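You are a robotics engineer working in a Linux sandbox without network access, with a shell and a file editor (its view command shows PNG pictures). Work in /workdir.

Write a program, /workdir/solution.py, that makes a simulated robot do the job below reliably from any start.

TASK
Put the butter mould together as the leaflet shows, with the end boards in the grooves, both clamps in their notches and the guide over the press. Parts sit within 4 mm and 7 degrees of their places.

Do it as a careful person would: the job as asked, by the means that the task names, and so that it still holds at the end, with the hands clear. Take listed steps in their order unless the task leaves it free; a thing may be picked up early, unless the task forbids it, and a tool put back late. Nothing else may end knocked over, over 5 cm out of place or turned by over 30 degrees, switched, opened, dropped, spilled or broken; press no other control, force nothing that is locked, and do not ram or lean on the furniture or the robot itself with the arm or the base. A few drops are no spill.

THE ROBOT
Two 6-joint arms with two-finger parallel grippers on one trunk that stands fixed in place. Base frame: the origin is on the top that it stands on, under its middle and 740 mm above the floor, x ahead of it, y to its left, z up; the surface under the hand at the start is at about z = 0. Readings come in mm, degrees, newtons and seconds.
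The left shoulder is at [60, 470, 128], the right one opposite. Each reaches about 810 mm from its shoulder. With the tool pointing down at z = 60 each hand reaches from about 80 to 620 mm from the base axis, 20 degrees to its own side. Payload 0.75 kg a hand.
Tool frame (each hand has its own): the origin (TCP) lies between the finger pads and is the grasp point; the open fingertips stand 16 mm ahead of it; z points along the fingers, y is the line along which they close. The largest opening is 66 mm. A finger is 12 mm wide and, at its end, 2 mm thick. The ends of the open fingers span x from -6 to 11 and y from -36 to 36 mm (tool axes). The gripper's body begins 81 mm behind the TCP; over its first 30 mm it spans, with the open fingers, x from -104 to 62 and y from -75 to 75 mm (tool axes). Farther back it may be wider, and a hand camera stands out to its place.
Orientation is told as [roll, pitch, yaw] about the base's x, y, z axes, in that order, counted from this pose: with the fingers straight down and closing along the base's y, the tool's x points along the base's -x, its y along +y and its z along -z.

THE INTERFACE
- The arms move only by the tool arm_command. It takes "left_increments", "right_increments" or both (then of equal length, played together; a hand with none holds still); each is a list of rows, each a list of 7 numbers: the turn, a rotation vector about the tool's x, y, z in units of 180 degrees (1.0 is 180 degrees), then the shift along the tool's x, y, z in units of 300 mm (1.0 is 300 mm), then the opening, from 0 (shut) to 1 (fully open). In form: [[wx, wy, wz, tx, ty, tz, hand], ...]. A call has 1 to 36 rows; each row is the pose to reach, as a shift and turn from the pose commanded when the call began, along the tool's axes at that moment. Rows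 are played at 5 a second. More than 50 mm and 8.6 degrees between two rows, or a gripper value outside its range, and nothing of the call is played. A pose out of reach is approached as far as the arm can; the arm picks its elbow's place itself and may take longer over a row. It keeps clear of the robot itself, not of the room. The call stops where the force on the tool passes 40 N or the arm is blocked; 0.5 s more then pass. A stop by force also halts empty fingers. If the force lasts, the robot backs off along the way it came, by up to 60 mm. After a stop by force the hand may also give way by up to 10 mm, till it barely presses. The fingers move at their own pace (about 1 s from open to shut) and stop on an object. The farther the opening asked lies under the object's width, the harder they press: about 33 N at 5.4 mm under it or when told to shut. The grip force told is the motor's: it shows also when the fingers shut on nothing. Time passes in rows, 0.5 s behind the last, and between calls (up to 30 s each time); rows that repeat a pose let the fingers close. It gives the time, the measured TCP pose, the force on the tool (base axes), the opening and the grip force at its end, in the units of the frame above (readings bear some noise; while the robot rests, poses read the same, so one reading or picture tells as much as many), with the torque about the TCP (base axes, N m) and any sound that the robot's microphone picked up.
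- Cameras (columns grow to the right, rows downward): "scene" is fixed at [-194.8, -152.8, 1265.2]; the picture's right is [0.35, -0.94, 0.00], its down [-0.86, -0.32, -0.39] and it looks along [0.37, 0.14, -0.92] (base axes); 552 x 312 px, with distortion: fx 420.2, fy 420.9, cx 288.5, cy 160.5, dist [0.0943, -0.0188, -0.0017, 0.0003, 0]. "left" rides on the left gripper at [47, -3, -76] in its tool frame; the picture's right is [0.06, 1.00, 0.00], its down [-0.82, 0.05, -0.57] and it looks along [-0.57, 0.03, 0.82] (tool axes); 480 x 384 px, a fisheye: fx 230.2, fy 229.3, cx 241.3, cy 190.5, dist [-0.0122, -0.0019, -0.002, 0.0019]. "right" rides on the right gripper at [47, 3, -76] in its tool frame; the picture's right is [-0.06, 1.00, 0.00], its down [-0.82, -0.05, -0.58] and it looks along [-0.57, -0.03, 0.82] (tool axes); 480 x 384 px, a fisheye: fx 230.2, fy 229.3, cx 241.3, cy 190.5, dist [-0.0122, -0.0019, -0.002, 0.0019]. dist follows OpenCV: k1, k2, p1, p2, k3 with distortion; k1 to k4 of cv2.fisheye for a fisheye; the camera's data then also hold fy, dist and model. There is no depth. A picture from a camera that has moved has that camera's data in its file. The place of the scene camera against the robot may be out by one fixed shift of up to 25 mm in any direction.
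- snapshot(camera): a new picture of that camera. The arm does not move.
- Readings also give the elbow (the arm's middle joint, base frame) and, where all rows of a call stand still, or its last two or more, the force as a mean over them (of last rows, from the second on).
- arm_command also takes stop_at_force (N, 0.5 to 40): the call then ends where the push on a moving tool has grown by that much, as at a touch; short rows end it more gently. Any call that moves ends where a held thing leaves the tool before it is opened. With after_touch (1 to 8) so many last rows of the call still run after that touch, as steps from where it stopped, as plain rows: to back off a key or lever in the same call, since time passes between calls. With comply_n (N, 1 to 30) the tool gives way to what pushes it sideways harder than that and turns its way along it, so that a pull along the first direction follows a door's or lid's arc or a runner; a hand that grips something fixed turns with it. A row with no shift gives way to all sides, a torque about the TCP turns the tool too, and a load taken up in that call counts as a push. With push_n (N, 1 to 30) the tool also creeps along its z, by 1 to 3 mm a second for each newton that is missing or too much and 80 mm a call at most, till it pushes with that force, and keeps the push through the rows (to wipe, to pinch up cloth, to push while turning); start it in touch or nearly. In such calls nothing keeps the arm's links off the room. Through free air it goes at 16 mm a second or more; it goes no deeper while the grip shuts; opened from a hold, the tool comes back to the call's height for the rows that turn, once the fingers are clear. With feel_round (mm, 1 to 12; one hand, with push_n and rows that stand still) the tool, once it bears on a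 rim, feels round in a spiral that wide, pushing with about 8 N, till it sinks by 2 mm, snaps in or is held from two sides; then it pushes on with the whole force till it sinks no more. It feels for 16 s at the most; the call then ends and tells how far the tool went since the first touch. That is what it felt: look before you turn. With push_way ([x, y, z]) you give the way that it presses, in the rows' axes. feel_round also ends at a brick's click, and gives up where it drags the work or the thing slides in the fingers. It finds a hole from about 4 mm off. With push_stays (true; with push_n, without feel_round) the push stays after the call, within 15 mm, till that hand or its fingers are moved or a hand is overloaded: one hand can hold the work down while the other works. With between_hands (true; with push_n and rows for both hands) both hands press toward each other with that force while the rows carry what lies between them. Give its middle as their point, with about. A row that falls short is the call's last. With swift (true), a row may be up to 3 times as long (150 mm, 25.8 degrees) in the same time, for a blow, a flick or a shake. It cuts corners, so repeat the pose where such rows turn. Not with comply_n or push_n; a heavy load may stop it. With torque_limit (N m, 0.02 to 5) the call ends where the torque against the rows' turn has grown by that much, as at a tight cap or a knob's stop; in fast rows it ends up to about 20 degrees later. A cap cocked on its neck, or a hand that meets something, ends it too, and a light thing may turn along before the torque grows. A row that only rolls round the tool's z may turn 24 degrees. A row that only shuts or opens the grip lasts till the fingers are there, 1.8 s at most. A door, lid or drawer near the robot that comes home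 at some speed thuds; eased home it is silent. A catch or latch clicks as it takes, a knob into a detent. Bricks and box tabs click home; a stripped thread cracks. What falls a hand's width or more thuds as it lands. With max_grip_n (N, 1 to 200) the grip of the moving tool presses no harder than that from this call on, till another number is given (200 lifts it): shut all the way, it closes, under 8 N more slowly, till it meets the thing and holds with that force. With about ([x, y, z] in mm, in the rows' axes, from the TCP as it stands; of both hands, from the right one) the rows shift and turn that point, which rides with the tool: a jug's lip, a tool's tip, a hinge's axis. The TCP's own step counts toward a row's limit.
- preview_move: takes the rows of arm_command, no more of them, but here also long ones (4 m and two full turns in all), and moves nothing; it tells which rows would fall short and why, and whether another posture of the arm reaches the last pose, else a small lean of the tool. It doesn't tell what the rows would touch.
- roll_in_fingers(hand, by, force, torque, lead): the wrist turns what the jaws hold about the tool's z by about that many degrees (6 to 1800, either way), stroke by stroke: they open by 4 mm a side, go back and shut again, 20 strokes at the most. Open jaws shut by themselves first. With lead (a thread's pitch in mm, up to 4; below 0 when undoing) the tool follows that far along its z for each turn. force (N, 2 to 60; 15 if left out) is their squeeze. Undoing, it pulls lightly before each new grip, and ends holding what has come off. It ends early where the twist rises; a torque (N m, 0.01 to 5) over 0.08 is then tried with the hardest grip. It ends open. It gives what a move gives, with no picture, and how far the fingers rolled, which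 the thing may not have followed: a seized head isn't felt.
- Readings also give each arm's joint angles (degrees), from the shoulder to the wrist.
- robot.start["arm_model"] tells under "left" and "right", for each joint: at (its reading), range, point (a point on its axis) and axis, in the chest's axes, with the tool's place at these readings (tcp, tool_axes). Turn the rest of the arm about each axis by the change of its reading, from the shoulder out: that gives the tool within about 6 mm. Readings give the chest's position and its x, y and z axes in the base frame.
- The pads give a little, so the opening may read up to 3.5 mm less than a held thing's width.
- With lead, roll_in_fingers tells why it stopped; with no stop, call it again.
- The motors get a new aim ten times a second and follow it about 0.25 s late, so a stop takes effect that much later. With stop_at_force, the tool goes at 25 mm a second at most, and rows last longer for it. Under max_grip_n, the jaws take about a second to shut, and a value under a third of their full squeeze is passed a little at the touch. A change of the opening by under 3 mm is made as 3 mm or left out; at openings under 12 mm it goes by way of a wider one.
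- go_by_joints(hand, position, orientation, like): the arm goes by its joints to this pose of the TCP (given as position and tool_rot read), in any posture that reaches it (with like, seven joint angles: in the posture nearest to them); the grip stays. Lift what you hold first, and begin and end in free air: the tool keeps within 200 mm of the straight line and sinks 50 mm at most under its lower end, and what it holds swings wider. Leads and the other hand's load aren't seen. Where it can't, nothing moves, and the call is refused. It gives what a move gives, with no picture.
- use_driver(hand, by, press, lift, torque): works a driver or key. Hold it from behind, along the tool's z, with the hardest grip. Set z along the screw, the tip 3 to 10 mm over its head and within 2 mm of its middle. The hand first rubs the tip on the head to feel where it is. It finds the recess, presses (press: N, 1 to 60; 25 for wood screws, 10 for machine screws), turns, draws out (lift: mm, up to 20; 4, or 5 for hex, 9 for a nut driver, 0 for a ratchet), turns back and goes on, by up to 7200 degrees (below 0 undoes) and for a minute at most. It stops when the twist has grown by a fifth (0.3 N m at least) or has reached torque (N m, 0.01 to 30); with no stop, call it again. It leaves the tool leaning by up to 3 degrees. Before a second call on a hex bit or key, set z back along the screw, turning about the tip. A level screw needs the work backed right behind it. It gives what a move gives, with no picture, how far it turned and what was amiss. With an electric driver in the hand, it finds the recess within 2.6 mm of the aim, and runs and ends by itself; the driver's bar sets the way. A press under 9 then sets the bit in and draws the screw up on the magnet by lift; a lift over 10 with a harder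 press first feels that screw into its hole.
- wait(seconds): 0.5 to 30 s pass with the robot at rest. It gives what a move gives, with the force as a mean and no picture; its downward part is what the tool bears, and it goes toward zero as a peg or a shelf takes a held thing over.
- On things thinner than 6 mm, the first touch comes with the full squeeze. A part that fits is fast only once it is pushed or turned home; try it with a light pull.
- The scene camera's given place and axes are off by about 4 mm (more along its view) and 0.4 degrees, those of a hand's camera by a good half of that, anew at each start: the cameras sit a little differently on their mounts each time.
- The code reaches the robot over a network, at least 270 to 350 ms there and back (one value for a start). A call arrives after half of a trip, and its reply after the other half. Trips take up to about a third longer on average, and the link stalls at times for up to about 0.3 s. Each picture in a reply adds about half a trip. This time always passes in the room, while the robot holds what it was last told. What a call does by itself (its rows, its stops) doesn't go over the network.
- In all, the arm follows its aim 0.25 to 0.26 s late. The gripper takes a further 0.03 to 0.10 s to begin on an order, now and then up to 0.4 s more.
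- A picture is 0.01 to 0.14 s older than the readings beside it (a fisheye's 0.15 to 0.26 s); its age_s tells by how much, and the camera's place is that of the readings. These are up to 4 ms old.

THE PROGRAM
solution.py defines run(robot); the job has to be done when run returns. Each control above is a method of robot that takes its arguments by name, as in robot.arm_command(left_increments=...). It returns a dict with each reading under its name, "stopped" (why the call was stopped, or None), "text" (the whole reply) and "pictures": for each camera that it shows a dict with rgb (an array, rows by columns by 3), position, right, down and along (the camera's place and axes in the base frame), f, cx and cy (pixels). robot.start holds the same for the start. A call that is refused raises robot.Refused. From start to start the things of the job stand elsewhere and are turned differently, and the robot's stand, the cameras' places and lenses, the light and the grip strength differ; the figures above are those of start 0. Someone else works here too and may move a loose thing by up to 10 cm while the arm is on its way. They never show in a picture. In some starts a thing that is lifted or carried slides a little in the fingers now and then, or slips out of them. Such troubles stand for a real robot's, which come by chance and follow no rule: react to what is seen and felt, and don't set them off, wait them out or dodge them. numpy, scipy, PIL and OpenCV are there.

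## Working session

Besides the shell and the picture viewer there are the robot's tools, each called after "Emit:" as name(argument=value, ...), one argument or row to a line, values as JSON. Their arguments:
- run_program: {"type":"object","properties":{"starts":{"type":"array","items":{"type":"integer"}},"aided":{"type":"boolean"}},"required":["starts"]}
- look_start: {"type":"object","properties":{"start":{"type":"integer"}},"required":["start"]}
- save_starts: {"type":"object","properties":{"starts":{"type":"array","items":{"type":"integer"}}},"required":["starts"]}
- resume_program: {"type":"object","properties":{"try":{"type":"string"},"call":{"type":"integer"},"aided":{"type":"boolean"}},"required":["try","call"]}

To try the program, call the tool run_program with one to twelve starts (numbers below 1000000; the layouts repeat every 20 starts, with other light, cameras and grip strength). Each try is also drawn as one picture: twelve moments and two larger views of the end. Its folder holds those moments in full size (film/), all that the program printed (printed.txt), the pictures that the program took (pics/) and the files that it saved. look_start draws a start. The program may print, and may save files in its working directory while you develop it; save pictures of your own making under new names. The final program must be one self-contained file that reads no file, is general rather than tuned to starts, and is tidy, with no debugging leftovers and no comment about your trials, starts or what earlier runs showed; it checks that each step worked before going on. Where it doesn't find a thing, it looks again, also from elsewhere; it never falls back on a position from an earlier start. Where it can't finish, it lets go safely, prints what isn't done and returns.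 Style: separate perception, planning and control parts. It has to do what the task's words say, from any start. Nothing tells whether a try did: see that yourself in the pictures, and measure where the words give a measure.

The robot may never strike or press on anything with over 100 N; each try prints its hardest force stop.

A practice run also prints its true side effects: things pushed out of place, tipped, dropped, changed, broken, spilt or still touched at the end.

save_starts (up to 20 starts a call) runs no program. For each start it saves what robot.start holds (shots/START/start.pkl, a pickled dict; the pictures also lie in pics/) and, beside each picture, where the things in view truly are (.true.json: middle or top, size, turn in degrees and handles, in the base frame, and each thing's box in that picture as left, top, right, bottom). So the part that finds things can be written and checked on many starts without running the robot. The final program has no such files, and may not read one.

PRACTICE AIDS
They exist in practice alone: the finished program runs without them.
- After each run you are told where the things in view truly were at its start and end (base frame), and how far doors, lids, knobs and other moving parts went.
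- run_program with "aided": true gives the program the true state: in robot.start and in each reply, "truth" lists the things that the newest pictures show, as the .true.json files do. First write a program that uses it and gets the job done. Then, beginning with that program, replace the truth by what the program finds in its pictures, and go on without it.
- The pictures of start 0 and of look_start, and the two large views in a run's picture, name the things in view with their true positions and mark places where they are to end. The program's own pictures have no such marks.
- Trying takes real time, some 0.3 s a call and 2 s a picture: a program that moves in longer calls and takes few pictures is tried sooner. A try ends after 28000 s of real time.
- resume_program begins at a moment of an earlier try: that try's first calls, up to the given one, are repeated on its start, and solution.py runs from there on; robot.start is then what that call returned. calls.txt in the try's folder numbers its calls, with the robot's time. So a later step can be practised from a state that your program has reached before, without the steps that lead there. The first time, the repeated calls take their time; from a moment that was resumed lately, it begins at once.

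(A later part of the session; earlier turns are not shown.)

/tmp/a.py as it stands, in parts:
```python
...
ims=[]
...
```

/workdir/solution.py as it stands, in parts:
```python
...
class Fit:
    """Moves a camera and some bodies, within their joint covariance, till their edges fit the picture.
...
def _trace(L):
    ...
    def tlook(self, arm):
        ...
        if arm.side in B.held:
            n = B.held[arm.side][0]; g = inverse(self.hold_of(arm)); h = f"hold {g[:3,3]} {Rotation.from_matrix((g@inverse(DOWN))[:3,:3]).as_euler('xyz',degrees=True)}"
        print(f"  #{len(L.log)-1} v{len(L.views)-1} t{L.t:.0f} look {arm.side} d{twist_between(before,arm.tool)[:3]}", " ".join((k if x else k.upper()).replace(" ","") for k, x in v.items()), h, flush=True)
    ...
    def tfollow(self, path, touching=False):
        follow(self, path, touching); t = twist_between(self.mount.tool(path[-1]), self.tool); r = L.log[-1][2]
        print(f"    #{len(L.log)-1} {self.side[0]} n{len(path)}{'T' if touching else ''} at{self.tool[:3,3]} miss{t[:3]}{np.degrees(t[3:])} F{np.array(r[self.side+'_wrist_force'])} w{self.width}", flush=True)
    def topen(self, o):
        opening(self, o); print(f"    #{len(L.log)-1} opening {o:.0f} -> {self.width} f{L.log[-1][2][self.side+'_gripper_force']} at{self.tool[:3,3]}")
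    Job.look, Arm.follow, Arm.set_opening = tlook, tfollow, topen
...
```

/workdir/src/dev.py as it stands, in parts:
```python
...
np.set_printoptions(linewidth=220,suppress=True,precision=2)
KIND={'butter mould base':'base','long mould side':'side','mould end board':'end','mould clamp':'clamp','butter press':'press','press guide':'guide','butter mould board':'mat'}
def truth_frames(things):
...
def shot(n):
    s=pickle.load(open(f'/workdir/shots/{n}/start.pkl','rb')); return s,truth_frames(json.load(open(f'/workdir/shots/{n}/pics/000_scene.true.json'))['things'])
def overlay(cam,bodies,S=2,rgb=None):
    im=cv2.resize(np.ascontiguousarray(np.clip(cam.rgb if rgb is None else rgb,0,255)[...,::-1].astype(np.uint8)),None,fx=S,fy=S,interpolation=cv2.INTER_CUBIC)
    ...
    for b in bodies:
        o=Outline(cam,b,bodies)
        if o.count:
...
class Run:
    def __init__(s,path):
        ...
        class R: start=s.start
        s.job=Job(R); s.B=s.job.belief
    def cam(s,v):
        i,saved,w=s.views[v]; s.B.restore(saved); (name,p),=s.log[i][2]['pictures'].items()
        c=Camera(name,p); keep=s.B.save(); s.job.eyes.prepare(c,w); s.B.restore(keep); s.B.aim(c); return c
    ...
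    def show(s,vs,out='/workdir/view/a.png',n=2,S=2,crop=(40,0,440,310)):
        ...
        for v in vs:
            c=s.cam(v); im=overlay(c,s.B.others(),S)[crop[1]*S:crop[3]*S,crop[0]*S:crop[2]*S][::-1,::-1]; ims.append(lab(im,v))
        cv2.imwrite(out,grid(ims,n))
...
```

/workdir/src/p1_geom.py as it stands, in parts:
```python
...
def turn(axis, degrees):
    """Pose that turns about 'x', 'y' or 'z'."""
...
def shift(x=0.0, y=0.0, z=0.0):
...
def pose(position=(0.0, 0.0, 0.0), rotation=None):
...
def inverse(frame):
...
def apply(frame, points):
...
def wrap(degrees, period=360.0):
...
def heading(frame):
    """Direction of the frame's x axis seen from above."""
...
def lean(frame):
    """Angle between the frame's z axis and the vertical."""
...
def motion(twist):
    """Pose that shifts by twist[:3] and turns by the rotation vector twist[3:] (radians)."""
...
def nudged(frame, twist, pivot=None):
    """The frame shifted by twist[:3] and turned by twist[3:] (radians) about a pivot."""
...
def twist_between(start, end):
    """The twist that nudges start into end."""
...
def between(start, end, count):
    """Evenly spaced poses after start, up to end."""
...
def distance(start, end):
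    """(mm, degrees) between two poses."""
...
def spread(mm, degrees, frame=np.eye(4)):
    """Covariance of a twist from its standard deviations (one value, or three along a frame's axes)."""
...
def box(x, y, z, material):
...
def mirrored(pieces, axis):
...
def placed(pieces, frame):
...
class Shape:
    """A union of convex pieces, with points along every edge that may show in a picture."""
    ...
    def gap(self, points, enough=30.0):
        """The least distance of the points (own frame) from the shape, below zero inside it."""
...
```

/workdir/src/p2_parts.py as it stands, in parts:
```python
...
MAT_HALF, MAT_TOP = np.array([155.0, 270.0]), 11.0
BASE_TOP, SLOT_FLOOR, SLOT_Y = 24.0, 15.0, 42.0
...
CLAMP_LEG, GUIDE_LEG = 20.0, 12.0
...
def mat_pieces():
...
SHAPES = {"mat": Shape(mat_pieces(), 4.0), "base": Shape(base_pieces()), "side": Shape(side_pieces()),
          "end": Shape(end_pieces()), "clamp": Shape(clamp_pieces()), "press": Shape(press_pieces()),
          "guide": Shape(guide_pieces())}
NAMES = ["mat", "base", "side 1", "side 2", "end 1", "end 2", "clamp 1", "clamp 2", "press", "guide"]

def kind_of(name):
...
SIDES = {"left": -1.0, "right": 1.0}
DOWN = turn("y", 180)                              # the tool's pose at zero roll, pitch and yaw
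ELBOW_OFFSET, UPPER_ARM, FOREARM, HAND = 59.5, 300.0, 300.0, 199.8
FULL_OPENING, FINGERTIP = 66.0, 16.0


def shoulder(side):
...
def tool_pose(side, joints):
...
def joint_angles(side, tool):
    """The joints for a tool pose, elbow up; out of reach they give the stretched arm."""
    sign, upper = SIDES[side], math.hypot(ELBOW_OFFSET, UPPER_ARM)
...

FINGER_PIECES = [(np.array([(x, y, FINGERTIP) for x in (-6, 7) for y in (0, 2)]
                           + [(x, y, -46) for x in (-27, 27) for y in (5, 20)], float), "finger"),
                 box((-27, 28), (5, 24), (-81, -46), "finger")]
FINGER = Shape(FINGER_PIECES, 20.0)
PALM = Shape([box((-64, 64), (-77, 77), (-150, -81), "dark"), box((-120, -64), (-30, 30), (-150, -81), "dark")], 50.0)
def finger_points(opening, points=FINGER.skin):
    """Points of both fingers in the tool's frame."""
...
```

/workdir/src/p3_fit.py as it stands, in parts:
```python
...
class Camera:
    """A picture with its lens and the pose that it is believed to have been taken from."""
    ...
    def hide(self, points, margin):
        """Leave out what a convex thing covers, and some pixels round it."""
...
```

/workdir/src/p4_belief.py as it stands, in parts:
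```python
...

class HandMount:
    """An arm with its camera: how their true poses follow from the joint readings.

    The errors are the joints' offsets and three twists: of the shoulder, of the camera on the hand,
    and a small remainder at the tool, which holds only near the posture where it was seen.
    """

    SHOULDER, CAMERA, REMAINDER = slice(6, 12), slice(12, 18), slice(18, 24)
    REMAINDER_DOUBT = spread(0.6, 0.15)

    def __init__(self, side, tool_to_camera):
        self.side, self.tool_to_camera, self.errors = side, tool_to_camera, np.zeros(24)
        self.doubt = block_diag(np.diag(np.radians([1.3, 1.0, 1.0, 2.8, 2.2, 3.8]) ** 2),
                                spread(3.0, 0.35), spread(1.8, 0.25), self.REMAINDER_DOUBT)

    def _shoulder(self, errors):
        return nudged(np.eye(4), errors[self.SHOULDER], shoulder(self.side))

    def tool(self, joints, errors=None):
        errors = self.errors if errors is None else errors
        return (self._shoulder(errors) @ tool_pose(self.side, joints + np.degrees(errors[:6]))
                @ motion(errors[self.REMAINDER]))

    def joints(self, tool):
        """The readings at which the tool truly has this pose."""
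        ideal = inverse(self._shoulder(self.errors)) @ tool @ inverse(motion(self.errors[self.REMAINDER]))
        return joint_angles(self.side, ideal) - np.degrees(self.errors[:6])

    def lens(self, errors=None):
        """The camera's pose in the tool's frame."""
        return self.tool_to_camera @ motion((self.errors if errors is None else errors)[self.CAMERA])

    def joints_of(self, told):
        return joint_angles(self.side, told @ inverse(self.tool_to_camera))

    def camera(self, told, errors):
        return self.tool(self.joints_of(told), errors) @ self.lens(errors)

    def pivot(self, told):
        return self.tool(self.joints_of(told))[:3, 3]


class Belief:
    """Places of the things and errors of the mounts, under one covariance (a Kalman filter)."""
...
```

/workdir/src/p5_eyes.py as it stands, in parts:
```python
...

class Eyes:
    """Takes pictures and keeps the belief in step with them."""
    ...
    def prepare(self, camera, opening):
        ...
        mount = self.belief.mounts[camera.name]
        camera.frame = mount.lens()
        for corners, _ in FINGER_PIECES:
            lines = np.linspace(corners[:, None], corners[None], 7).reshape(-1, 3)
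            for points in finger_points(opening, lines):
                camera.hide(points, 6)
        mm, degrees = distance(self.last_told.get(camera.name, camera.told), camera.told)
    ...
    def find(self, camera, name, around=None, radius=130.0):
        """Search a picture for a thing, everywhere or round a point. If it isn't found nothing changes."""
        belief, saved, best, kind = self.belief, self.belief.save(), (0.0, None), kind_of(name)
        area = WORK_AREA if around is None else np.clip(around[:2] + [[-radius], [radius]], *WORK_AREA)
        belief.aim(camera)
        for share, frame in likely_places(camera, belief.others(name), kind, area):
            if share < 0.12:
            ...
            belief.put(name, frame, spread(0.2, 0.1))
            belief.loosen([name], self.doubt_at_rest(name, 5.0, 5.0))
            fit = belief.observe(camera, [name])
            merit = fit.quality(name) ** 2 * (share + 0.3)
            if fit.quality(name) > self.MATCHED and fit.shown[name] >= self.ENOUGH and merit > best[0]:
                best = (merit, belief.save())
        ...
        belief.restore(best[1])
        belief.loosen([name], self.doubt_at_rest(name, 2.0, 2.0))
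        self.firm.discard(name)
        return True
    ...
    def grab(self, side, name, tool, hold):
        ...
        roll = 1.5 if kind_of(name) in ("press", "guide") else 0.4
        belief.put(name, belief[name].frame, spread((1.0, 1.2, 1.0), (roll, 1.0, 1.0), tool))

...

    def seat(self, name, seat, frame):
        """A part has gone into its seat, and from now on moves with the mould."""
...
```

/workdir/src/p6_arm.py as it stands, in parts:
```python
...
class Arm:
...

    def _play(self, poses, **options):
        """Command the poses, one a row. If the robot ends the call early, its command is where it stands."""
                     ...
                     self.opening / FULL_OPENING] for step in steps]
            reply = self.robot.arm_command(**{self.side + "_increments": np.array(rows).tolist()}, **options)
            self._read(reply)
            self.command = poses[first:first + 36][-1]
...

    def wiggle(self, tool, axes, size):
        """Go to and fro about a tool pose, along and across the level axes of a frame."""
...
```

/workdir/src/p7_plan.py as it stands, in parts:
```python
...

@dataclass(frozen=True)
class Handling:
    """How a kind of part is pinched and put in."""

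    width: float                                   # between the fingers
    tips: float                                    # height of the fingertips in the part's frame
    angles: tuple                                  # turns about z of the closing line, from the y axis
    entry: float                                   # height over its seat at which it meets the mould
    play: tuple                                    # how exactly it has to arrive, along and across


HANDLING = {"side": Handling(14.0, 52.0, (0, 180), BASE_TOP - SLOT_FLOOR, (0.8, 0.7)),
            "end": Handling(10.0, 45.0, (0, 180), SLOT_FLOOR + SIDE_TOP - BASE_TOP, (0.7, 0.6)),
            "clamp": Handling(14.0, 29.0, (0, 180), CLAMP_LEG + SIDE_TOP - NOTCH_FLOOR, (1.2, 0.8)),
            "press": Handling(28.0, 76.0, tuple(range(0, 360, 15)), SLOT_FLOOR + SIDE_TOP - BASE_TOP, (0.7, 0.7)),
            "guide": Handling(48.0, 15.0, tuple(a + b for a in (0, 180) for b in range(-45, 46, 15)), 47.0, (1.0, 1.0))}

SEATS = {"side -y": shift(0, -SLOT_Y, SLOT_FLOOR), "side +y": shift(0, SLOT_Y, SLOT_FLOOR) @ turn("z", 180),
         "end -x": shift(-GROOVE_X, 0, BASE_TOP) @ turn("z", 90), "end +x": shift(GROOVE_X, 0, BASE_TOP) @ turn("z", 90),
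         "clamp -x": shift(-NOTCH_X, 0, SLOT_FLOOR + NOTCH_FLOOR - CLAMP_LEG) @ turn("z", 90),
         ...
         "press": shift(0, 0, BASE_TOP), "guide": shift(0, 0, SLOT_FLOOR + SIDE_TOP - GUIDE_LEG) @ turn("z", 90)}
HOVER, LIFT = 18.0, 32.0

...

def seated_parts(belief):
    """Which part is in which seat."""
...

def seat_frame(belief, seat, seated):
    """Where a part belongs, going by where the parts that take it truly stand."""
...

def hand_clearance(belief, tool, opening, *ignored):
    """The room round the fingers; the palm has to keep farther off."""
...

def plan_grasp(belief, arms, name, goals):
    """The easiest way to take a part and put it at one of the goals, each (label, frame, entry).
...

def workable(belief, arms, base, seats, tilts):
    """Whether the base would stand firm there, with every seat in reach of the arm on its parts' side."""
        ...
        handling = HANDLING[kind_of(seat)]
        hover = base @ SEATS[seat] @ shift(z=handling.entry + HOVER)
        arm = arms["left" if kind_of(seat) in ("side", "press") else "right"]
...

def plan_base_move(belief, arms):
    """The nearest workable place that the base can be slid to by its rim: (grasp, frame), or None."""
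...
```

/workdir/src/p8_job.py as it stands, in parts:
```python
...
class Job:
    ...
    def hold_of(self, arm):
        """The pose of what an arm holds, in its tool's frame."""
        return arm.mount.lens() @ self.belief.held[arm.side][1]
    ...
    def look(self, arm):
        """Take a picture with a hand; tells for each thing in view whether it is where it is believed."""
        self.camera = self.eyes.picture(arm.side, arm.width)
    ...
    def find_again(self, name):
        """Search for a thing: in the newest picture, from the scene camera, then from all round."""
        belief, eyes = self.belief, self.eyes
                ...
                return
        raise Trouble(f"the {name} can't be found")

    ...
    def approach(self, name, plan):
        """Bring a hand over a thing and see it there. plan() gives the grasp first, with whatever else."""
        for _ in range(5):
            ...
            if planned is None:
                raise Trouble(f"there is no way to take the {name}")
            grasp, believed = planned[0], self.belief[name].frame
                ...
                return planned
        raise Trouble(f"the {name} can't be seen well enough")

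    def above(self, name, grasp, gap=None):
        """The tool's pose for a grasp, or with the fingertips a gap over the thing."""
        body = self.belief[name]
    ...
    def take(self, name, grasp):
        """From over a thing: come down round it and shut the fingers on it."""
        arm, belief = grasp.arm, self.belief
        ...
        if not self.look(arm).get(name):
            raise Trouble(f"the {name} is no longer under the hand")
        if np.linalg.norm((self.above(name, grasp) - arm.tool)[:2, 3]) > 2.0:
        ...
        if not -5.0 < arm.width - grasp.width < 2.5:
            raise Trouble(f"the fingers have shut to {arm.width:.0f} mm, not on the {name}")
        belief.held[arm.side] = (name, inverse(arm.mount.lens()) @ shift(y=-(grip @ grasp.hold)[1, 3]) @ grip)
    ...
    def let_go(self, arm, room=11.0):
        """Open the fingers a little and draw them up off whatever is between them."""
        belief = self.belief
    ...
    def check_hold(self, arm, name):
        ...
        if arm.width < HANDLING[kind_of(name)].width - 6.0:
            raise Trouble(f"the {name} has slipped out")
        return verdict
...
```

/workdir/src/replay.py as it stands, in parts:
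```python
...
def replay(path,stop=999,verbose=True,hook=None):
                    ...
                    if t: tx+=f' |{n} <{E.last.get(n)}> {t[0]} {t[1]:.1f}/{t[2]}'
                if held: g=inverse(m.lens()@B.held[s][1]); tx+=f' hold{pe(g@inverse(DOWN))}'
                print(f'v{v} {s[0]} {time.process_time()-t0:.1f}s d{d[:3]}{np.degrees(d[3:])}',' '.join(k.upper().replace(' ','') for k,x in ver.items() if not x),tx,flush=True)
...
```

View /workdir/view/a.png

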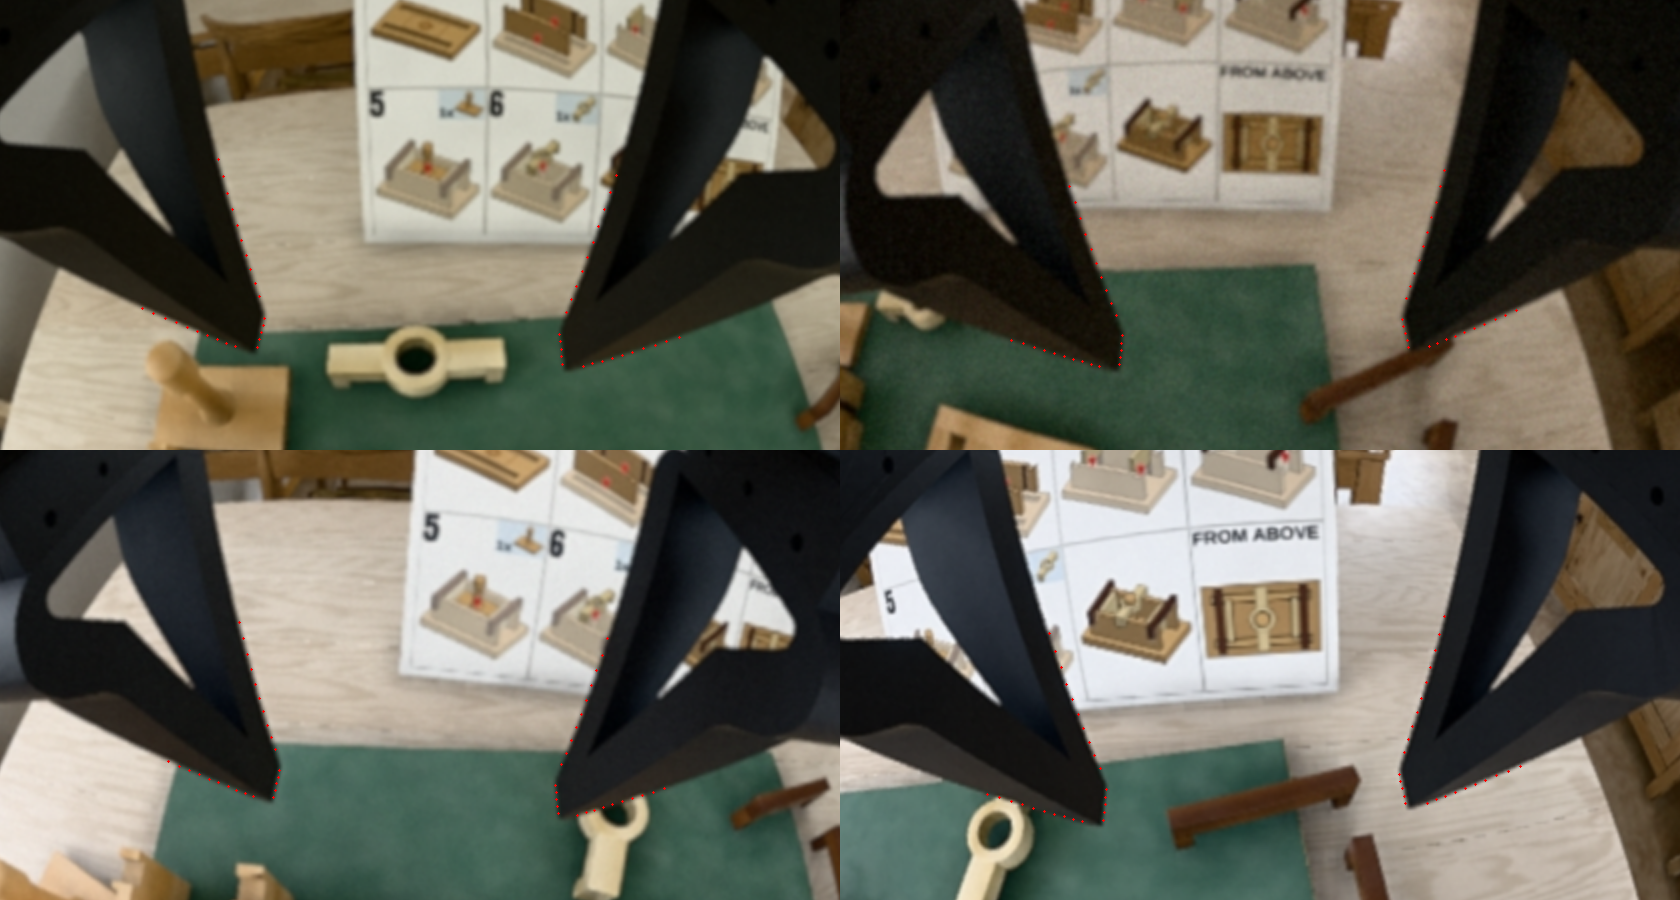

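```bash
cd /workdir; export OMP_NUM_THREADS=1; cat >> /tmp/a.py <<'E'
np.save('/tmp/lens.npy',D)
E
python3 /tmp/a.py >/dev/null; python3 - <<'E'
def sub(f,a,b,c=1):
    s=open(f).read(); assert s.count(a)>=1,(f,a); open(f,'w').write(s.replace(a,b) if c==0 else s.replace(a,b,c))
p='src/p2_parts.py'
s=open(p).read(); i=s.index('FINGER_PIECES ='); j=s.index('FINGER = Shape')
s=s[:i]+'''FINGER_PIECES = [(np.array([(x, y, FINGERTIP) for x in (-1, 8.5) for y in (-0.4, 1.6)]
                           + [(x, y, -46) for x in (-22.8, 22.5) for y in (5.5, 22.5)]), "finger"),
                 box((-27, 28), (5.5, 24), (-81, -46), "finger")]
SHAPES["fingers"] = Shape(mirrored(placed(FINGER_PIECES[:1], shift(y=FULL_OPENING / 2)), 1), 1.0)
'''+s[j:]
open(p,'w').write(s)
b='src/p4_belief.py'
s=open(b).read(); i=s.index('class HandMount'); j=s.index('class Belief')
s=s[:i]+'''class HandMount:
    """An arm with its camera: how their true poses follow from the joint readings.

    The errors are the joints' offsets and three twists: of the shoulder, of the hand on the wrist,
    and a small remainder at the tool, which holds only near the posture where it was seen.
    """

    SHOULDER, WRIST, REMAINDER = slice(6, 12), slice(12, 18), slice(18, 24)
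    REMAINDER_DOUBT = spread(0.6, 0.15)

    def __init__(self, side, told_lens, lens):
        self.side, self.errors = side, np.zeros(24)
        self.told_lens, self.lens = told_lens, lens    # the camera's pose in the tool's frame
        self.doubt = block_diag(np.diag(np.radians([1.3, 1.0, 1.0, 2.8, 2.2, 3.8]) ** 2),
                                spread(3.0, 0.35), spread(1.2, 0.25), self.REMAINDER_DOUBT)

    def _ends(self, errors):
        return (nudged(np.eye(4), errors[self.SHOULDER], shoulder(self.side)),
                motion(errors[self.WRIST] + errors[self.REMAINDER]))

    def tool(self, joints, errors=None):
        errors = self.errors if errors is None else errors
        first, last = self._ends(errors)
        return first @ tool_pose(self.side, joints + np.degrees(errors[:6])) @ last

    def joints(self, tool):
        """The readings at which the tool truly has this pose."""
        first, last = self._ends(self.errors)
        return joint_angles(self.side, inverse(first) @ tool @ inverse(last)) - np.degrees(self.errors[:6])

    def joints_of(self, told):
        return joint_angles(self.side, told @ inverse(self.told_lens))

    def camera(self, told, errors):
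        return self.tool(self.joints_of(told), errors) @ self.lens

    def pivot(self, told):
        return self.tool(self.joints_of(told))[:3, 3]


'''+s[j:]
open(b,'w').write(s)
e='src/p5_eyes.py'
sub(e,'.lens()','.lens',0)
sub(e,'''        camera.frame = mount.lens
''','''        camera.frame, camera.jaws = mount.lens, (mount.lens, opening)
''')
sub(e,'camera.hide(points, 6)','camera.hide(points, 4)')
sub(e,'''class Eyes:''','''def find_lens(camera, told_lens):
    """A hand camera's true pose in the tool's frame, from where the open fingers show in its picture."""
    camera.frame, fingers = told_lens, Body("fingers", np.eye(4))
    fit = Fit(camera, told_lens[:3, 3], [fingers], block_diag(spread(2.2, 0.15), spread(0.02, 0.005)), [fingers])
    return camera.frame if fit.quality("fingers") > 0.25 else told_lens


class Eyes:''')
E
cat > /tmp/b.py <<'E'
exec(open('/workdir/src/dev.py').read())
D=np.load('/tmp/lens.npy'); i=0; out=[]; ims=[]
for n in range(20):
    s,T=shot(n)
    for k in SIDES:
        c=Camera(k,s['pictures'][k]); nom=inverse(read_pose(s,k))@c.told
        c.frame=nom; b=Body('fingers',np.eye(4)); f=Fit(c,nom[:3,3],[b],block_diag(spread(2.2,.15),spread(.02,.005)),[b])
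        out.append(np.r_[f.state[:3]-D[i,:3],f.quality('fingers')]); i+=1
        if np.abs(out[-1][:3]).max()>1.2 and len(ims)<4: ims.append(overlay(c,[b],2)[100:650,60:900][::-1,::-1])
print(np.array(out).T)
if ims: cv2.imwrite('view/a.png',grid(ims,2))
E
python3 /tmp/b.py
```

```text
[[ 0.47  0.17  0.05  0.1  -0.    0.02 -0.09  0.08  0.14  0.04 -0.24 -0.41  0.2   0.33 -0.64  0.22 -0.24 -0.42 -0.16 -0.12  0.19 -0.2  -0.53  0.19 -0.84  0.05  0.01  0.39  0.08 -0.28 -0.08 -0.28 -0.59 -0.02 -0.23 -0.03
  -0.31 -3.86 -0.6   0.04]
 [-0.39  0.27 -0.24  0.08 -0.43 -0.32 -0.09  0.15 -0.32  0.22  0.08  0.24 -0.08 -0.06 -0.72  0.14 -0.44  0.2   0.26  0.62  0.31  0.22  0.34 -0.17 -0.94  0.2  -0.27  0.25 -0.1   0.16 -0.32  0.1  -0.12 -0.15 -0.58  0.09
  -0.5   2.66 -1.02 -0.03]
 [-0.48 -0.71 -0.87  0.31 -1.07 -0.41  0.1  -0.89  0.53 -1.44  0.68 -0.24 -0.91 -0.84  2.24  0.09  0.09  0.57  0.85 -0.35  0.27  0.66 -2.56 -0.53  1.7  -0.24 -0.19 -0.54 -1.49  0.22 -0.22  0.69 -4.22 -0.62  0.74  0.69
   0.44  5.86  1.24 -0.05]
 [ 0.5   0.6   0.54  0.53  0.61  0.6   0.48  0.53  0.5   0.55  0.57  0.55  0.51  0.55  0.48  0.58  0.53  0.55  0.62  0.58  0.59  0.58  0.57  0.6   0.52  0.55  0.51  0.59  0.56  0.57  0.49  0.54  0.53  0.54  0.54  0.59
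   0.54  0.53  0.47  0.52]]
```

View /workdir/view/a.png

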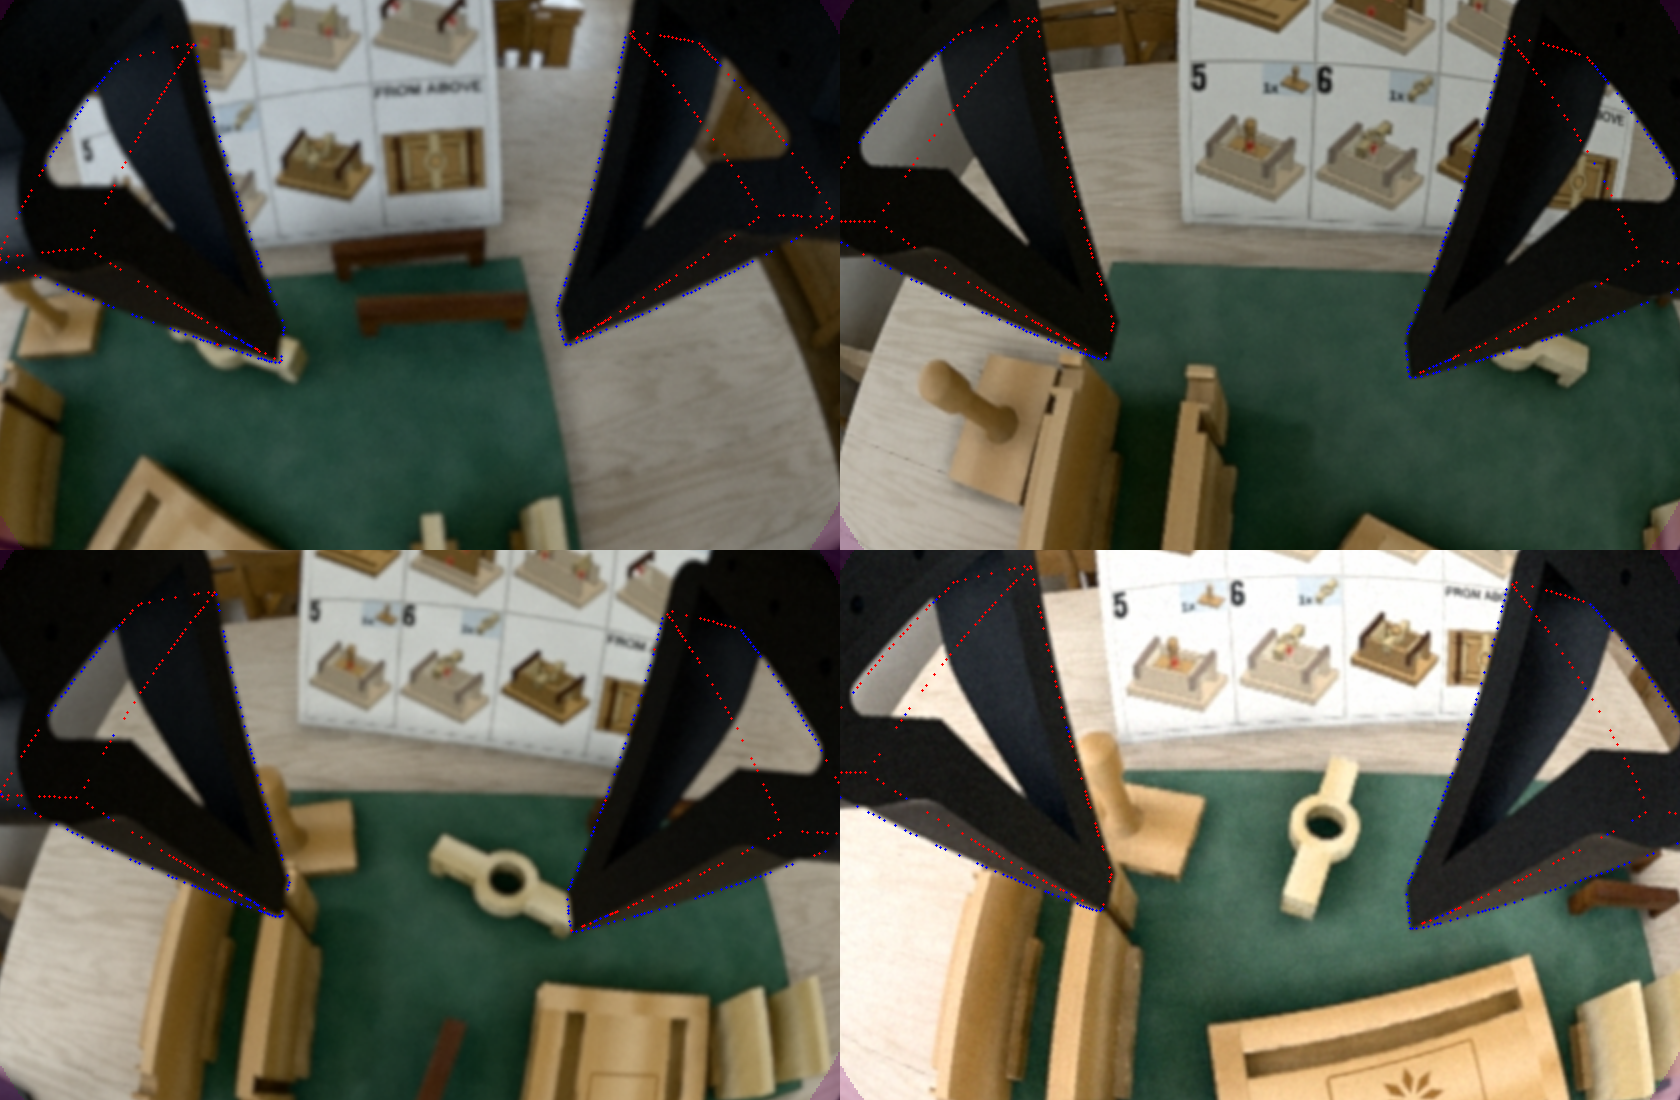

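```bash
cd /workdir; python3 -c "
import numpy as np; np.set_printoptions(precision=1,suppress=True); D=np.load('/tmp/lens.npy'); print(D[[14,22,24,32,37],:3])"
```

```text
[[-2.3  1.6  0.3]
 [-2.2  3.2 -1. ]
 [-3.3  1.4  2.1]
 [ 2.9  0.6 -1. ]
 [-0.3  2.1 -0.7]]
```

```bash
cd /workdir; export OMP_NUM_THREADS=1; python3 - <<'E'
def sub(f,a,b,c=1):
    s=open(f).read(); assert s.count(a)>=1,(f,a); open(f,'w').write(s.replace(a,b) if c==0 else s.replace(a,b,c))
sub('src/p5_eyes.py','''    fit = Fit(camera, told_lens[:3, 3], [fingers], block_diag(spread(2.2, 0.15), spread(0.02, 0.005)), [fingers])
    return camera.frame if fit.quality("fingers") > 0.25 else told_lens''','''    for roots in finger_points(FULL_OPENING, FINGER.skin[np.abs(FINGER.skin[:, 2] + 44) < 8]):
        camera.hide(roots, 12)
    fit = Fit(camera, told_lens[:3, 3], [fingers], block_diag(spread(2.2, 0.15), spread(0.02, 0.005)), [fingers])
    return camera.frame if fit.quality("fingers") > 0.5 else told_lens''')
E
cat > /tmp/b.py <<'E'
exec(open('/workdir/src/dev.py').read())
D=np.load('/tmp/lens.npy'); i=0; out=[]; ims=[]
for n in range(20):
    s,T=shot(n)
    for k in SIDES:
        c=Camera(k,s['pictures'][k]); nom=inverse(read_pose(s,k))@c.told
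        L=find_lens(c,nom); b=Body('fingers',np.eye(4)); o=Outline(c,b,[b]); o.search(c,3)
        out.append(np.r_[(L-nom)[:3,3]-D[i,:3],o.match().mean()]); i+=1
        if np.abs(out[-1][:3]).max()>1.2 and len(ims)<4: ims.append(overlay(c,[b],2)[100:650,60:900][::-1,::-1])
print(np.array(out).T)
if ims: cv2.imwrite('view/a.png',grid(ims,2))
E
python3 /tmp/b.py
```

```text
[[ 0.35  0.24  0.05  0.16 -0.07  0.16 -0.07  0.1   0.36  0.13  0.14 -0.16 -0.08  0.41  0.1   0.33  0.01 -0.12  0.21 -0.02  0.3   0.   -0.36  0.26 -0.08  0.14  0.05  0.41 -0.05 -0.02 -0.05  0.03 -0.69  0.02  0.15  0.16
  -0.04 -3.75  0.24  0.04]
 [-0.34  0.13 -0.3   0.16 -0.55 -0.09 -0.1   0.2  -0.2   0.15 -0.18  0.08 -0.07 -0.18 -0.08  0.06 -0.24 -0.03  0.13  0.36 -0.1   0.27  0.25 -0.27  0.07  0.12 -0.18  0.24 -0.21  0.11 -0.24  0.33 -0.32 -0.14 -0.22 -0.1
  -0.24  2.53  0.01  0.01]
 [-0.26 -1.14 -1.13 -0.34 -0.97 -0.95 -0.37 -0.95 -0.12 -1.72 -1.05 -1.02  0.03 -1.38 -0.29 -0.85 -0.8  -0.74 -0.45 -0.75 -0.43 -0.39 -3.29 -0.79 -0.5  -0.77 -0.2  -1.11 -1.05 -0.76 -0.34 -0.51 -4.14 -0.95 -0.32 -0.43
  -0.65  5.07 -1.2  -0.3 ]
 [ 0.73  0.79  0.75  0.77  0.8   0.8   0.68  0.77  0.72  0.74  0.76  0.76  0.7   0.78  0.75  0.76  0.79  0.76  0.76  0.79  0.76  0.78  0.76  0.77  0.78  0.8   0.79  0.8   0.77  0.79  0.71  0.77  0.73  0.74  0.73  0.8
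   0.78  0.7   0.72  0.77]]
```

```bash
cd /workdir; export OMP_NUM_THREADS=1; sed -i 's/max()>1.2 and/max()>2 and/' /tmp/b.py; python3 /tmp/b.py >/dev/null
```

```text
(no output)
```

View /workdir/view/a.png

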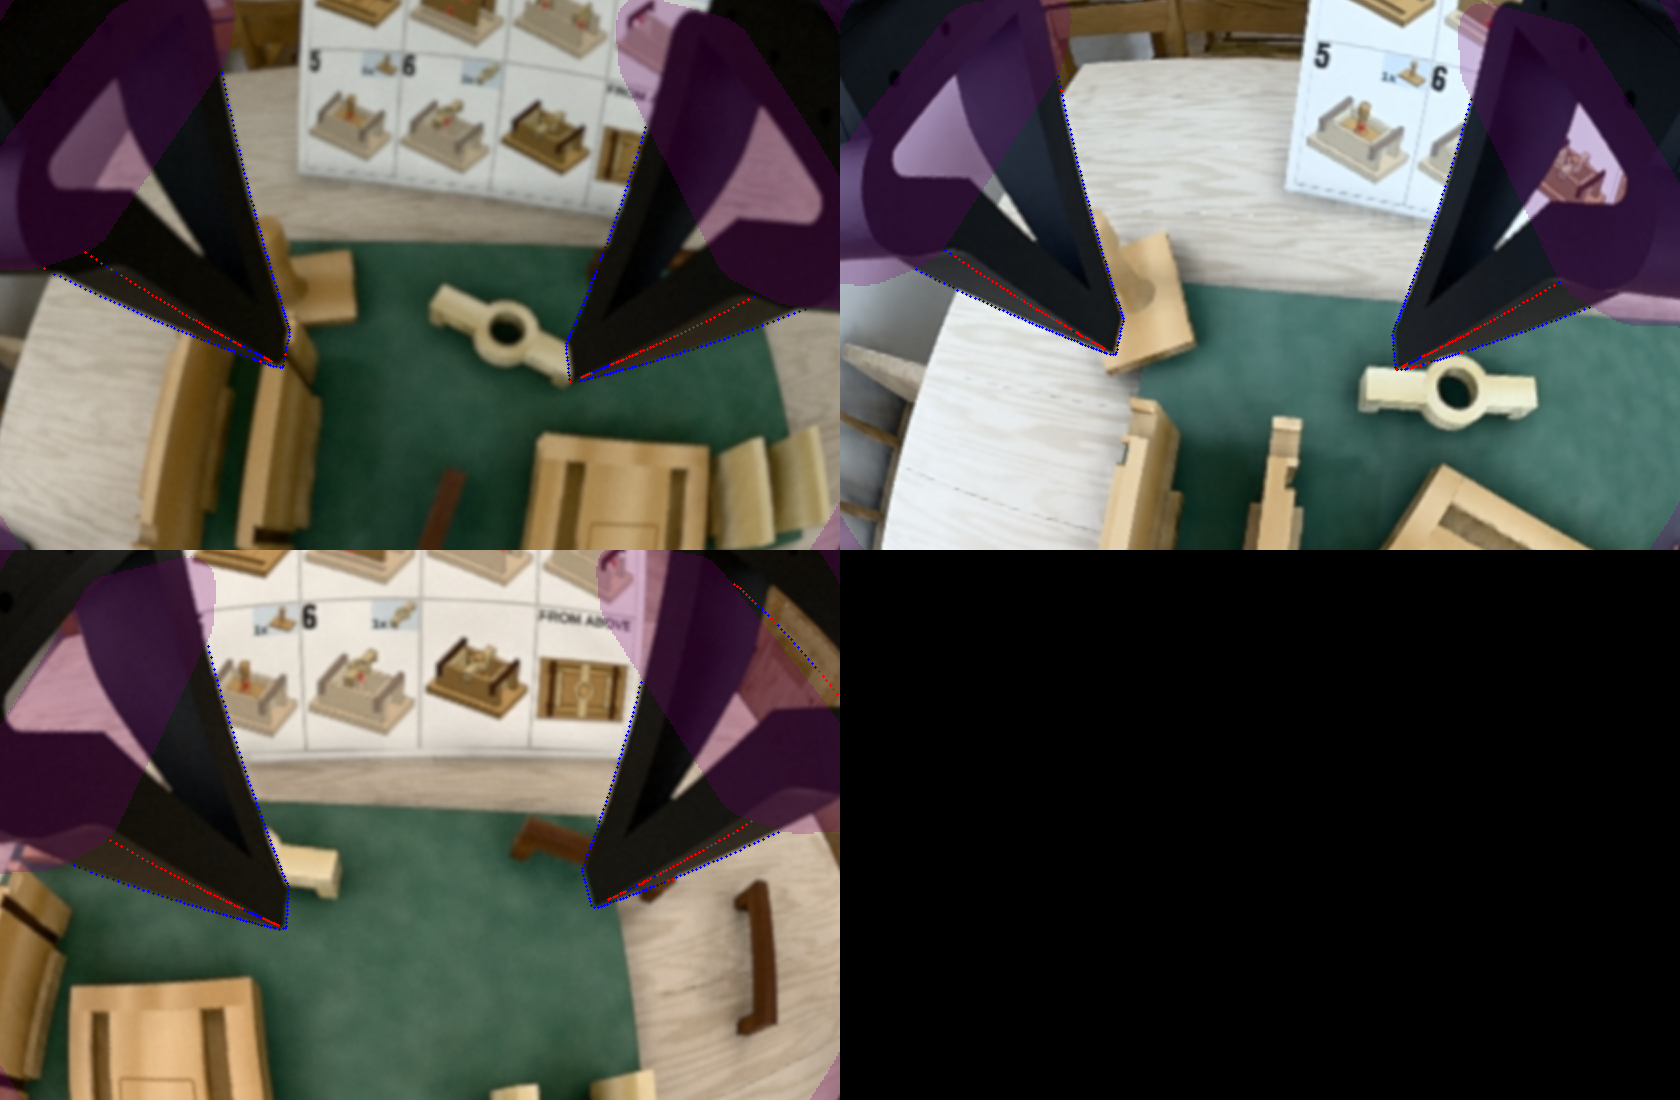

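```bash
cd /workdir; export OMP_NUM_THREADS=1; python3 - <<'E'
def sub(f,a,b,c=1):
    s=open(f).read(); assert s.count(a)>=1,(f,a); open(f,'w').write(s.replace(a,b) if c==0 else s.replace(a,b,c))
p='src/p7_plan.py'
s=open(p).read(); i=s.index('@dataclass(frozen=True)\nclass Handling'); j=s.index('SEATS = {')
s=s[:i]+'''@dataclass(frozen=True)
class Handling:
    """How a kind of part is pinched and put in."""

    width: float                                   # between the fingers
    tips: float                                    # height of the fingertips in the part's frame
    angles: tuple                                  # turns about z of the closing line, from the y axis
    gates: tuple                                   # heights over its seat for which it is lined up anew
    play: tuple                                    # how exactly it has to arrive, along and across
    offsets: tuple = (0.0,)                        # places of the pinch along the part


HANDLING = {"side": Handling(14.0, 52.0, (0, 180), (9.0,), (1.0, 0.8)),
            "end": Handling(10.0, 45.0, (0, 180), (65.0, 45.0), (0.8, 0.7), (0.0, -7.0, 7.0, -13.0, 13.0)),
            "clamp": Handling(14.0, 27.0, (0, 180), (28.0, 8.0), (1.2, 0.7)),
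            "press": Handling(28.0, 76.0, tuple(range(0, 360, 15)), (65.0,), (0.8, 0.8)),
            "guide": Handling(48.0, 15.0, tuple(a + b for a in (0, 180) for b in range(-45, 46, 15)), (35.0, 12.0), (1.0, 1.0))}

'''+s[j:]
i=s.index('def seated_parts'); j=s.index('def seat_frame'); s=s[:i]+s[j:]
i=s.index('def plan_grasp'); j=s.index('def workable')
s=s[:i]+'''def holds(kind):
    """The pinches of a standing part, each with what it costs."""
    handling = HANDLING[kind]
    for angle, tilt, offset in itertools.product(handling.angles, range(-42, 43, 6), handling.offsets):
        hold = pinch((offset, 0, handling.tips + 4 * abs(math.sin(math.radians(tilt)))), angle, tilt)
        cost = (tilt / 12) ** 2 + abs(wrap(angle, 180)) / 45 + abs(offset) / 12
        if kind == "end":                          # its lean shows only if the camera sees its narrow face
            cost += max(0.0, SHAPES[kind].high[0] + 20 - abs(apply(hold, LENS)[0])) / 4
        yield hold, cost


def plan_grasp(belief, arms, name, goals):
    """The easiest way to take a standing part and put it at one of the goals, each (label, frame).

    Returns the grasp, the goal's label and the half turn to put the part in with; None if there is no way.
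    """
    body, handling, options = belief[name], HANDLING[kind_of(name)], []
    for arm, (hold, cost) in itertools.product(arms, holds(body.kind)):
        cost += strain(arm, [shift(z=up) @ body.frame @ hold for up in (0, LIFT + 15)]) / 2
        if cost < np.inf:
            for (label, frame), half in itertools.product(goals, half_turns(body.kind)):
                putting = strain(arm, [frame @ shift(z=up) @ half @ hold for up in (0, handling.gates[0] + HOVER)])
                options.append((cost + putting, arm, hold, label, half, frame @ half @ hold))
    for cost, arm, hold, label, half, tool in sorted(options, key=lambda option: option[0])[:150]:
        if cost < np.inf and hand_clearance(belief, tool, handling.width + RELEASE, name) > 1.0:
            opening = fitting_opening(belief, name, hold, handling.width)
            if opening:
                return Grasp(arm, hold, handling.width, opening), label, half
    return None


def free_place(belief, arm, name, hold, keep_clear=()):
    """The nearest roomy place on the mat where an arm can stand what it holds; None if there is none."""
    body, mat = belief[name], belief["mat"].frame
    taken = [Body("base", frame) for frame in (belief["base"].frame, *keep_clear)]
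    raised = body.shape.skin * (1, 1, 0) + (0, 0, 8)
    places = [mat @ shift(x, y, MAT_TOP) @ turn("z", yaw) for x in range(-130, 131, 20) for y in range(-250, 251, 20)
              for yaw in range(0, 360, 30)]
    places.sort(key=lambda frame: np.dot(distance(body.frame, frame), (1.0, 0.6)))
    for margin in (30.0, 20.0, 10.0):
        for frame in places:
            if (np.abs(apply(inverse(mat) @ frame, body.shape.corners)[:, :2]) > MAT_HALF - 5).any():
                continue
            points = apply(frame, raised)
            if (min(other.shape.gap(apply(inverse(other.frame), points), 60.0) for other in taken) >= 1.5 * margin
                    and min(clearance(belief, points + (0, 0, 12), name, "mat"), rack_clearance(belief, points)) >= margin
                    and strain(arm, [shift(z=up) @ frame @ hold for up in (0, 50)]) < 6.0
                    and hand_clearance(belief, frame @ hold, HANDLING[body.kind].width + 24, name, "mat") >= margin / 2):
                return frame
    return None


def plan_handover(belief, arms, name):
    """How to stand up a clamp that lies on its side: one hand lifts it by the bar and offers it to the other.

    Returns the first hand's grasp, the frame in which the clamp is offered and the second hand's grasp.
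    """
    body, bar, options = belief[name], (CLAMP_LEG + SHAPES["clamp"].high[2]) / 2, []
    flip = turn("z", 0 if body.frame[2, 1] > 0 else 180)
    for giver, taker in itertools.permutations(arms):
        offers = [shift(x, 0, 215) @ turn("z", yaw + (180 if giver.side == "right" else 0)) @ turn("x", 45)
                  for x in (280, 340) for yaw in (0, -25, 25)]
        for along, angle, tilt in itertools.product((-27, 27), (0, 180), (0, -12, 12, -24, 24)):
            hold = shift(along, -4.0 + abs(tilt) / 12, bar) @ turn("x", -90) @ pinch((0, 0, 0), angle, tilt)
            lifting = strain(giver, [shift(z=up) @ body.frame @ flip @ hold for up in (0, LIFT + 15)])
            for offer, other_angle in itertools.product(offers if lifting < np.inf else (), (0, 180)):
                other = pinch((-along, 0, CLAMP_LEG + 4), other_angle, 0)
                cost = strain(giver, [offer @ hold]) + strain(taker, [offer @ shift(z=up) @ other for up in (0, 50)])
                options.append((lifting + cost + (tilt / 12) ** 2, giver, hold, offer, taker, other))
    for cost, giver, hold, offer, taker, other in sorted(options, key=lambda option: option[0])[:200]:
        opening = fitting_opening(belief, name, flip @ hold, 18.0) if cost < np.inf else None
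        if opening:
            return Grasp(giver, flip @ hold, 18.0, opening), offer @ flip, Grasp(taker, flip @ other, 14.0, 46.0)
    return None


'''+s[j:]
open(p,'w').write(s)
sub(p,'HOVER, LIFT = 18.0, 32.0','''HOVER, LIFT = 18.0, 32.0                           # heights for looking before putting in, and after taking
RELEASE = 11.0                                     # by so much the fingers open to let go''')
sub(p,'shift(z=handling.entry + HOVER)','shift(z=handling.gates[0] + HOVER)')
sub(p,'''def hand_clearance(''','''def rack_clearance(belief, points):
    return RACKS.gap(apply(inverse(belief["mat"].frame), points * (1, 1, 0) + (0, 0, MAT_TOP + 6)))


def hand_clearance(''')
s=open(p).read(); i=s.index('def plan_base_move')
s=s[:i]+'''def plan_base_move(belief, arms, ignored=()):
    """The nearest workable place that the base can be slid to by its rim: (grasp, frame), or None."""
    start = belief["base"].frame
    level = shift(start[0, 3], start[1, 3], MAT_TOP) @ turn("z", heading(start))
    moves = itertools.product(range(-144, 145, 12), range(-144, 145, 12), range(-90, 91, 10))
    moves = sorted(moves, key=lambda move: math.hypot(move[0], move[1], 1.2 * move[2]))
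    skin = SHAPES["base"].skin
    skin = skin[(np.abs(skin[:, :2]) > (104, 64)).any(1) & (skin[:, 2] > 8)]

    def room(frame):
        points = apply(frame, skin)
        return min(clearance(belief, points, "base", "mat", *ignored), rack_clearance(belief, points))

    for tilts, margin in (((0, -10, 10), 14.0), ((0, -20, 20), 6.0), ((0, -20, 20, -32, 32), 3.0)):
        for x, y, yaw in moves:
            goal = shift(x, y) @ level @ turn("z", yaw)
            if not (workable(belief, arms, shift(x=-6) @ goal, (), tilts) and workable(belief, arms, goal, SEATS, tilts)):
                continue
            if room(goal) < margin or min(map(room, between(level, goal, 8))) < min(4.0, room(level) - 0.5):
                continue
            grasp = rim_grasp(belief, arms, [start] + between(level, goal, 3), ignored)
            if grasp:
                return grasp, goal
    return None


def rim_grasp(belief, arms, frames, ignored):
    """The easiest pinch of the base's rim, one finger in a slot, that can follow it through the frames."""
    options = []
    for arm, y, x, angle, tilt in itertools.product(arms.values(), (-59, 59), (0, -30, 30), (0, 180), (0, -12, 12)):
        hold = pinch((x, y, SLOT_FLOOR + 2.0 + abs(tilt) / 12), angle, tilt)
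        tools = [frame @ hold for frame in frames]
        rolls = [arm.mount.joints(tool)[5] for tool in tools]
        if np.ptp(rolls) < 150:
            cost = strain(arm, tools + [shift(z=50) @ tools[0], shift(z=50) @ tools[-1]])
            options.append((cost + (tilt / 8) ** 2 + abs(x) / 20 + tools[0][0, 3] / 60, arm, hold, tools))
    for cost, arm, hold, tools in sorted(options, key=lambda option: option[0]):
        if cost < np.inf and all(hand_clearance(belief, tool, 30.0, "base", "mat", *ignored) > 6.0 for tool in tools):
            return Grasp(arm, hold, 18.0, 30.0)
    return None


def plan_clearing(belief, arms):
    """A loose part that keeps the base from a workable place, with the frames that the base would pass."""
    loose = [name for name in belief.bodies if kind_of(name) in ("clamp", "press", "guide")]
    plan = plan_base_move(belief, arms, loose)
    if plan is None or not loose:
        return None
    way = between(belief["base"].frame, plan[1], 4)
    return min(loose, key=lambda name: min(SHAPES["base"].gap(apply(inverse(frame) @ belief[name].frame,
                                                                     belief[name].shape.skin)) for frame in way)), way


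def viewpoint(arms, spot, range_, swing=0.0):
    """An arm and a tool pose from which the hand's camera looks at a spot; None if there is none."""
    options = []
    for arm, tilt, yaw in itertools.product(arms, range(0, -41, -10), (0, -30, 30)):
        away = spot - shoulder(arm.side)
        tool = pinch((0, 0, 0), math.degrees(math.atan2(away[1], away[0])) + swing + yaw, tilt)
        tool = pose(spot - apply(tool, LENS + range_ * np.array([-0.2, 0.0, 1.0]))) @ tool
        if tool[2, 3] > 140:
            options.append((strain(arm, [tool]) + (tilt / 20) ** 2 + abs(yaw) / 30 + np.linalg.norm(away) / 100, arm, tool))
    cost, arm, tool = min(options, key=lambda option: option[0], default=(np.inf, None, None))
    return (arm, tool) if cost < np.inf else None

'''
open(p,'w').write(s)
q='src/p2_parts.py'
sub(q,'FULL_OPENING, FINGERTIP = 66.0, 16.0','''FULL_OPENING, FINGERTIP = 66.0, 16.0
LENS = np.array([47.0, 0.0, -76.0])                # about where a hand's camera is in the tool's frame''')
sub(q,'''NAMES = [''','''RACKS = Shape(mat_pieces()[2:], 50.0)
NAMES = [''')
a='src/p6_arm.py'
sub(a,'''            reply = self.robot.arm_command(**{self.side + "_increments": np.array(rows).tolist()}, **options)
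''','''            try:
                reply = self.robot.arm_command(**{self.side + "_increments": np.array(rows).tolist()})
            except self.robot.Refused as refusal:
                raise Trouble(f"the {self.side} arm refused to move: {refusal}") from refusal
''')
sub(a,'def _play(self, poses, **options):','def _play(self, poses):')
sub(a,'''    def wiggle(''','''    def drag(self, goal):
        """Go to a tool pose against friction, aiming beyond it by what the arm stays behind."""
        aim = goal
        for _ in range(3):
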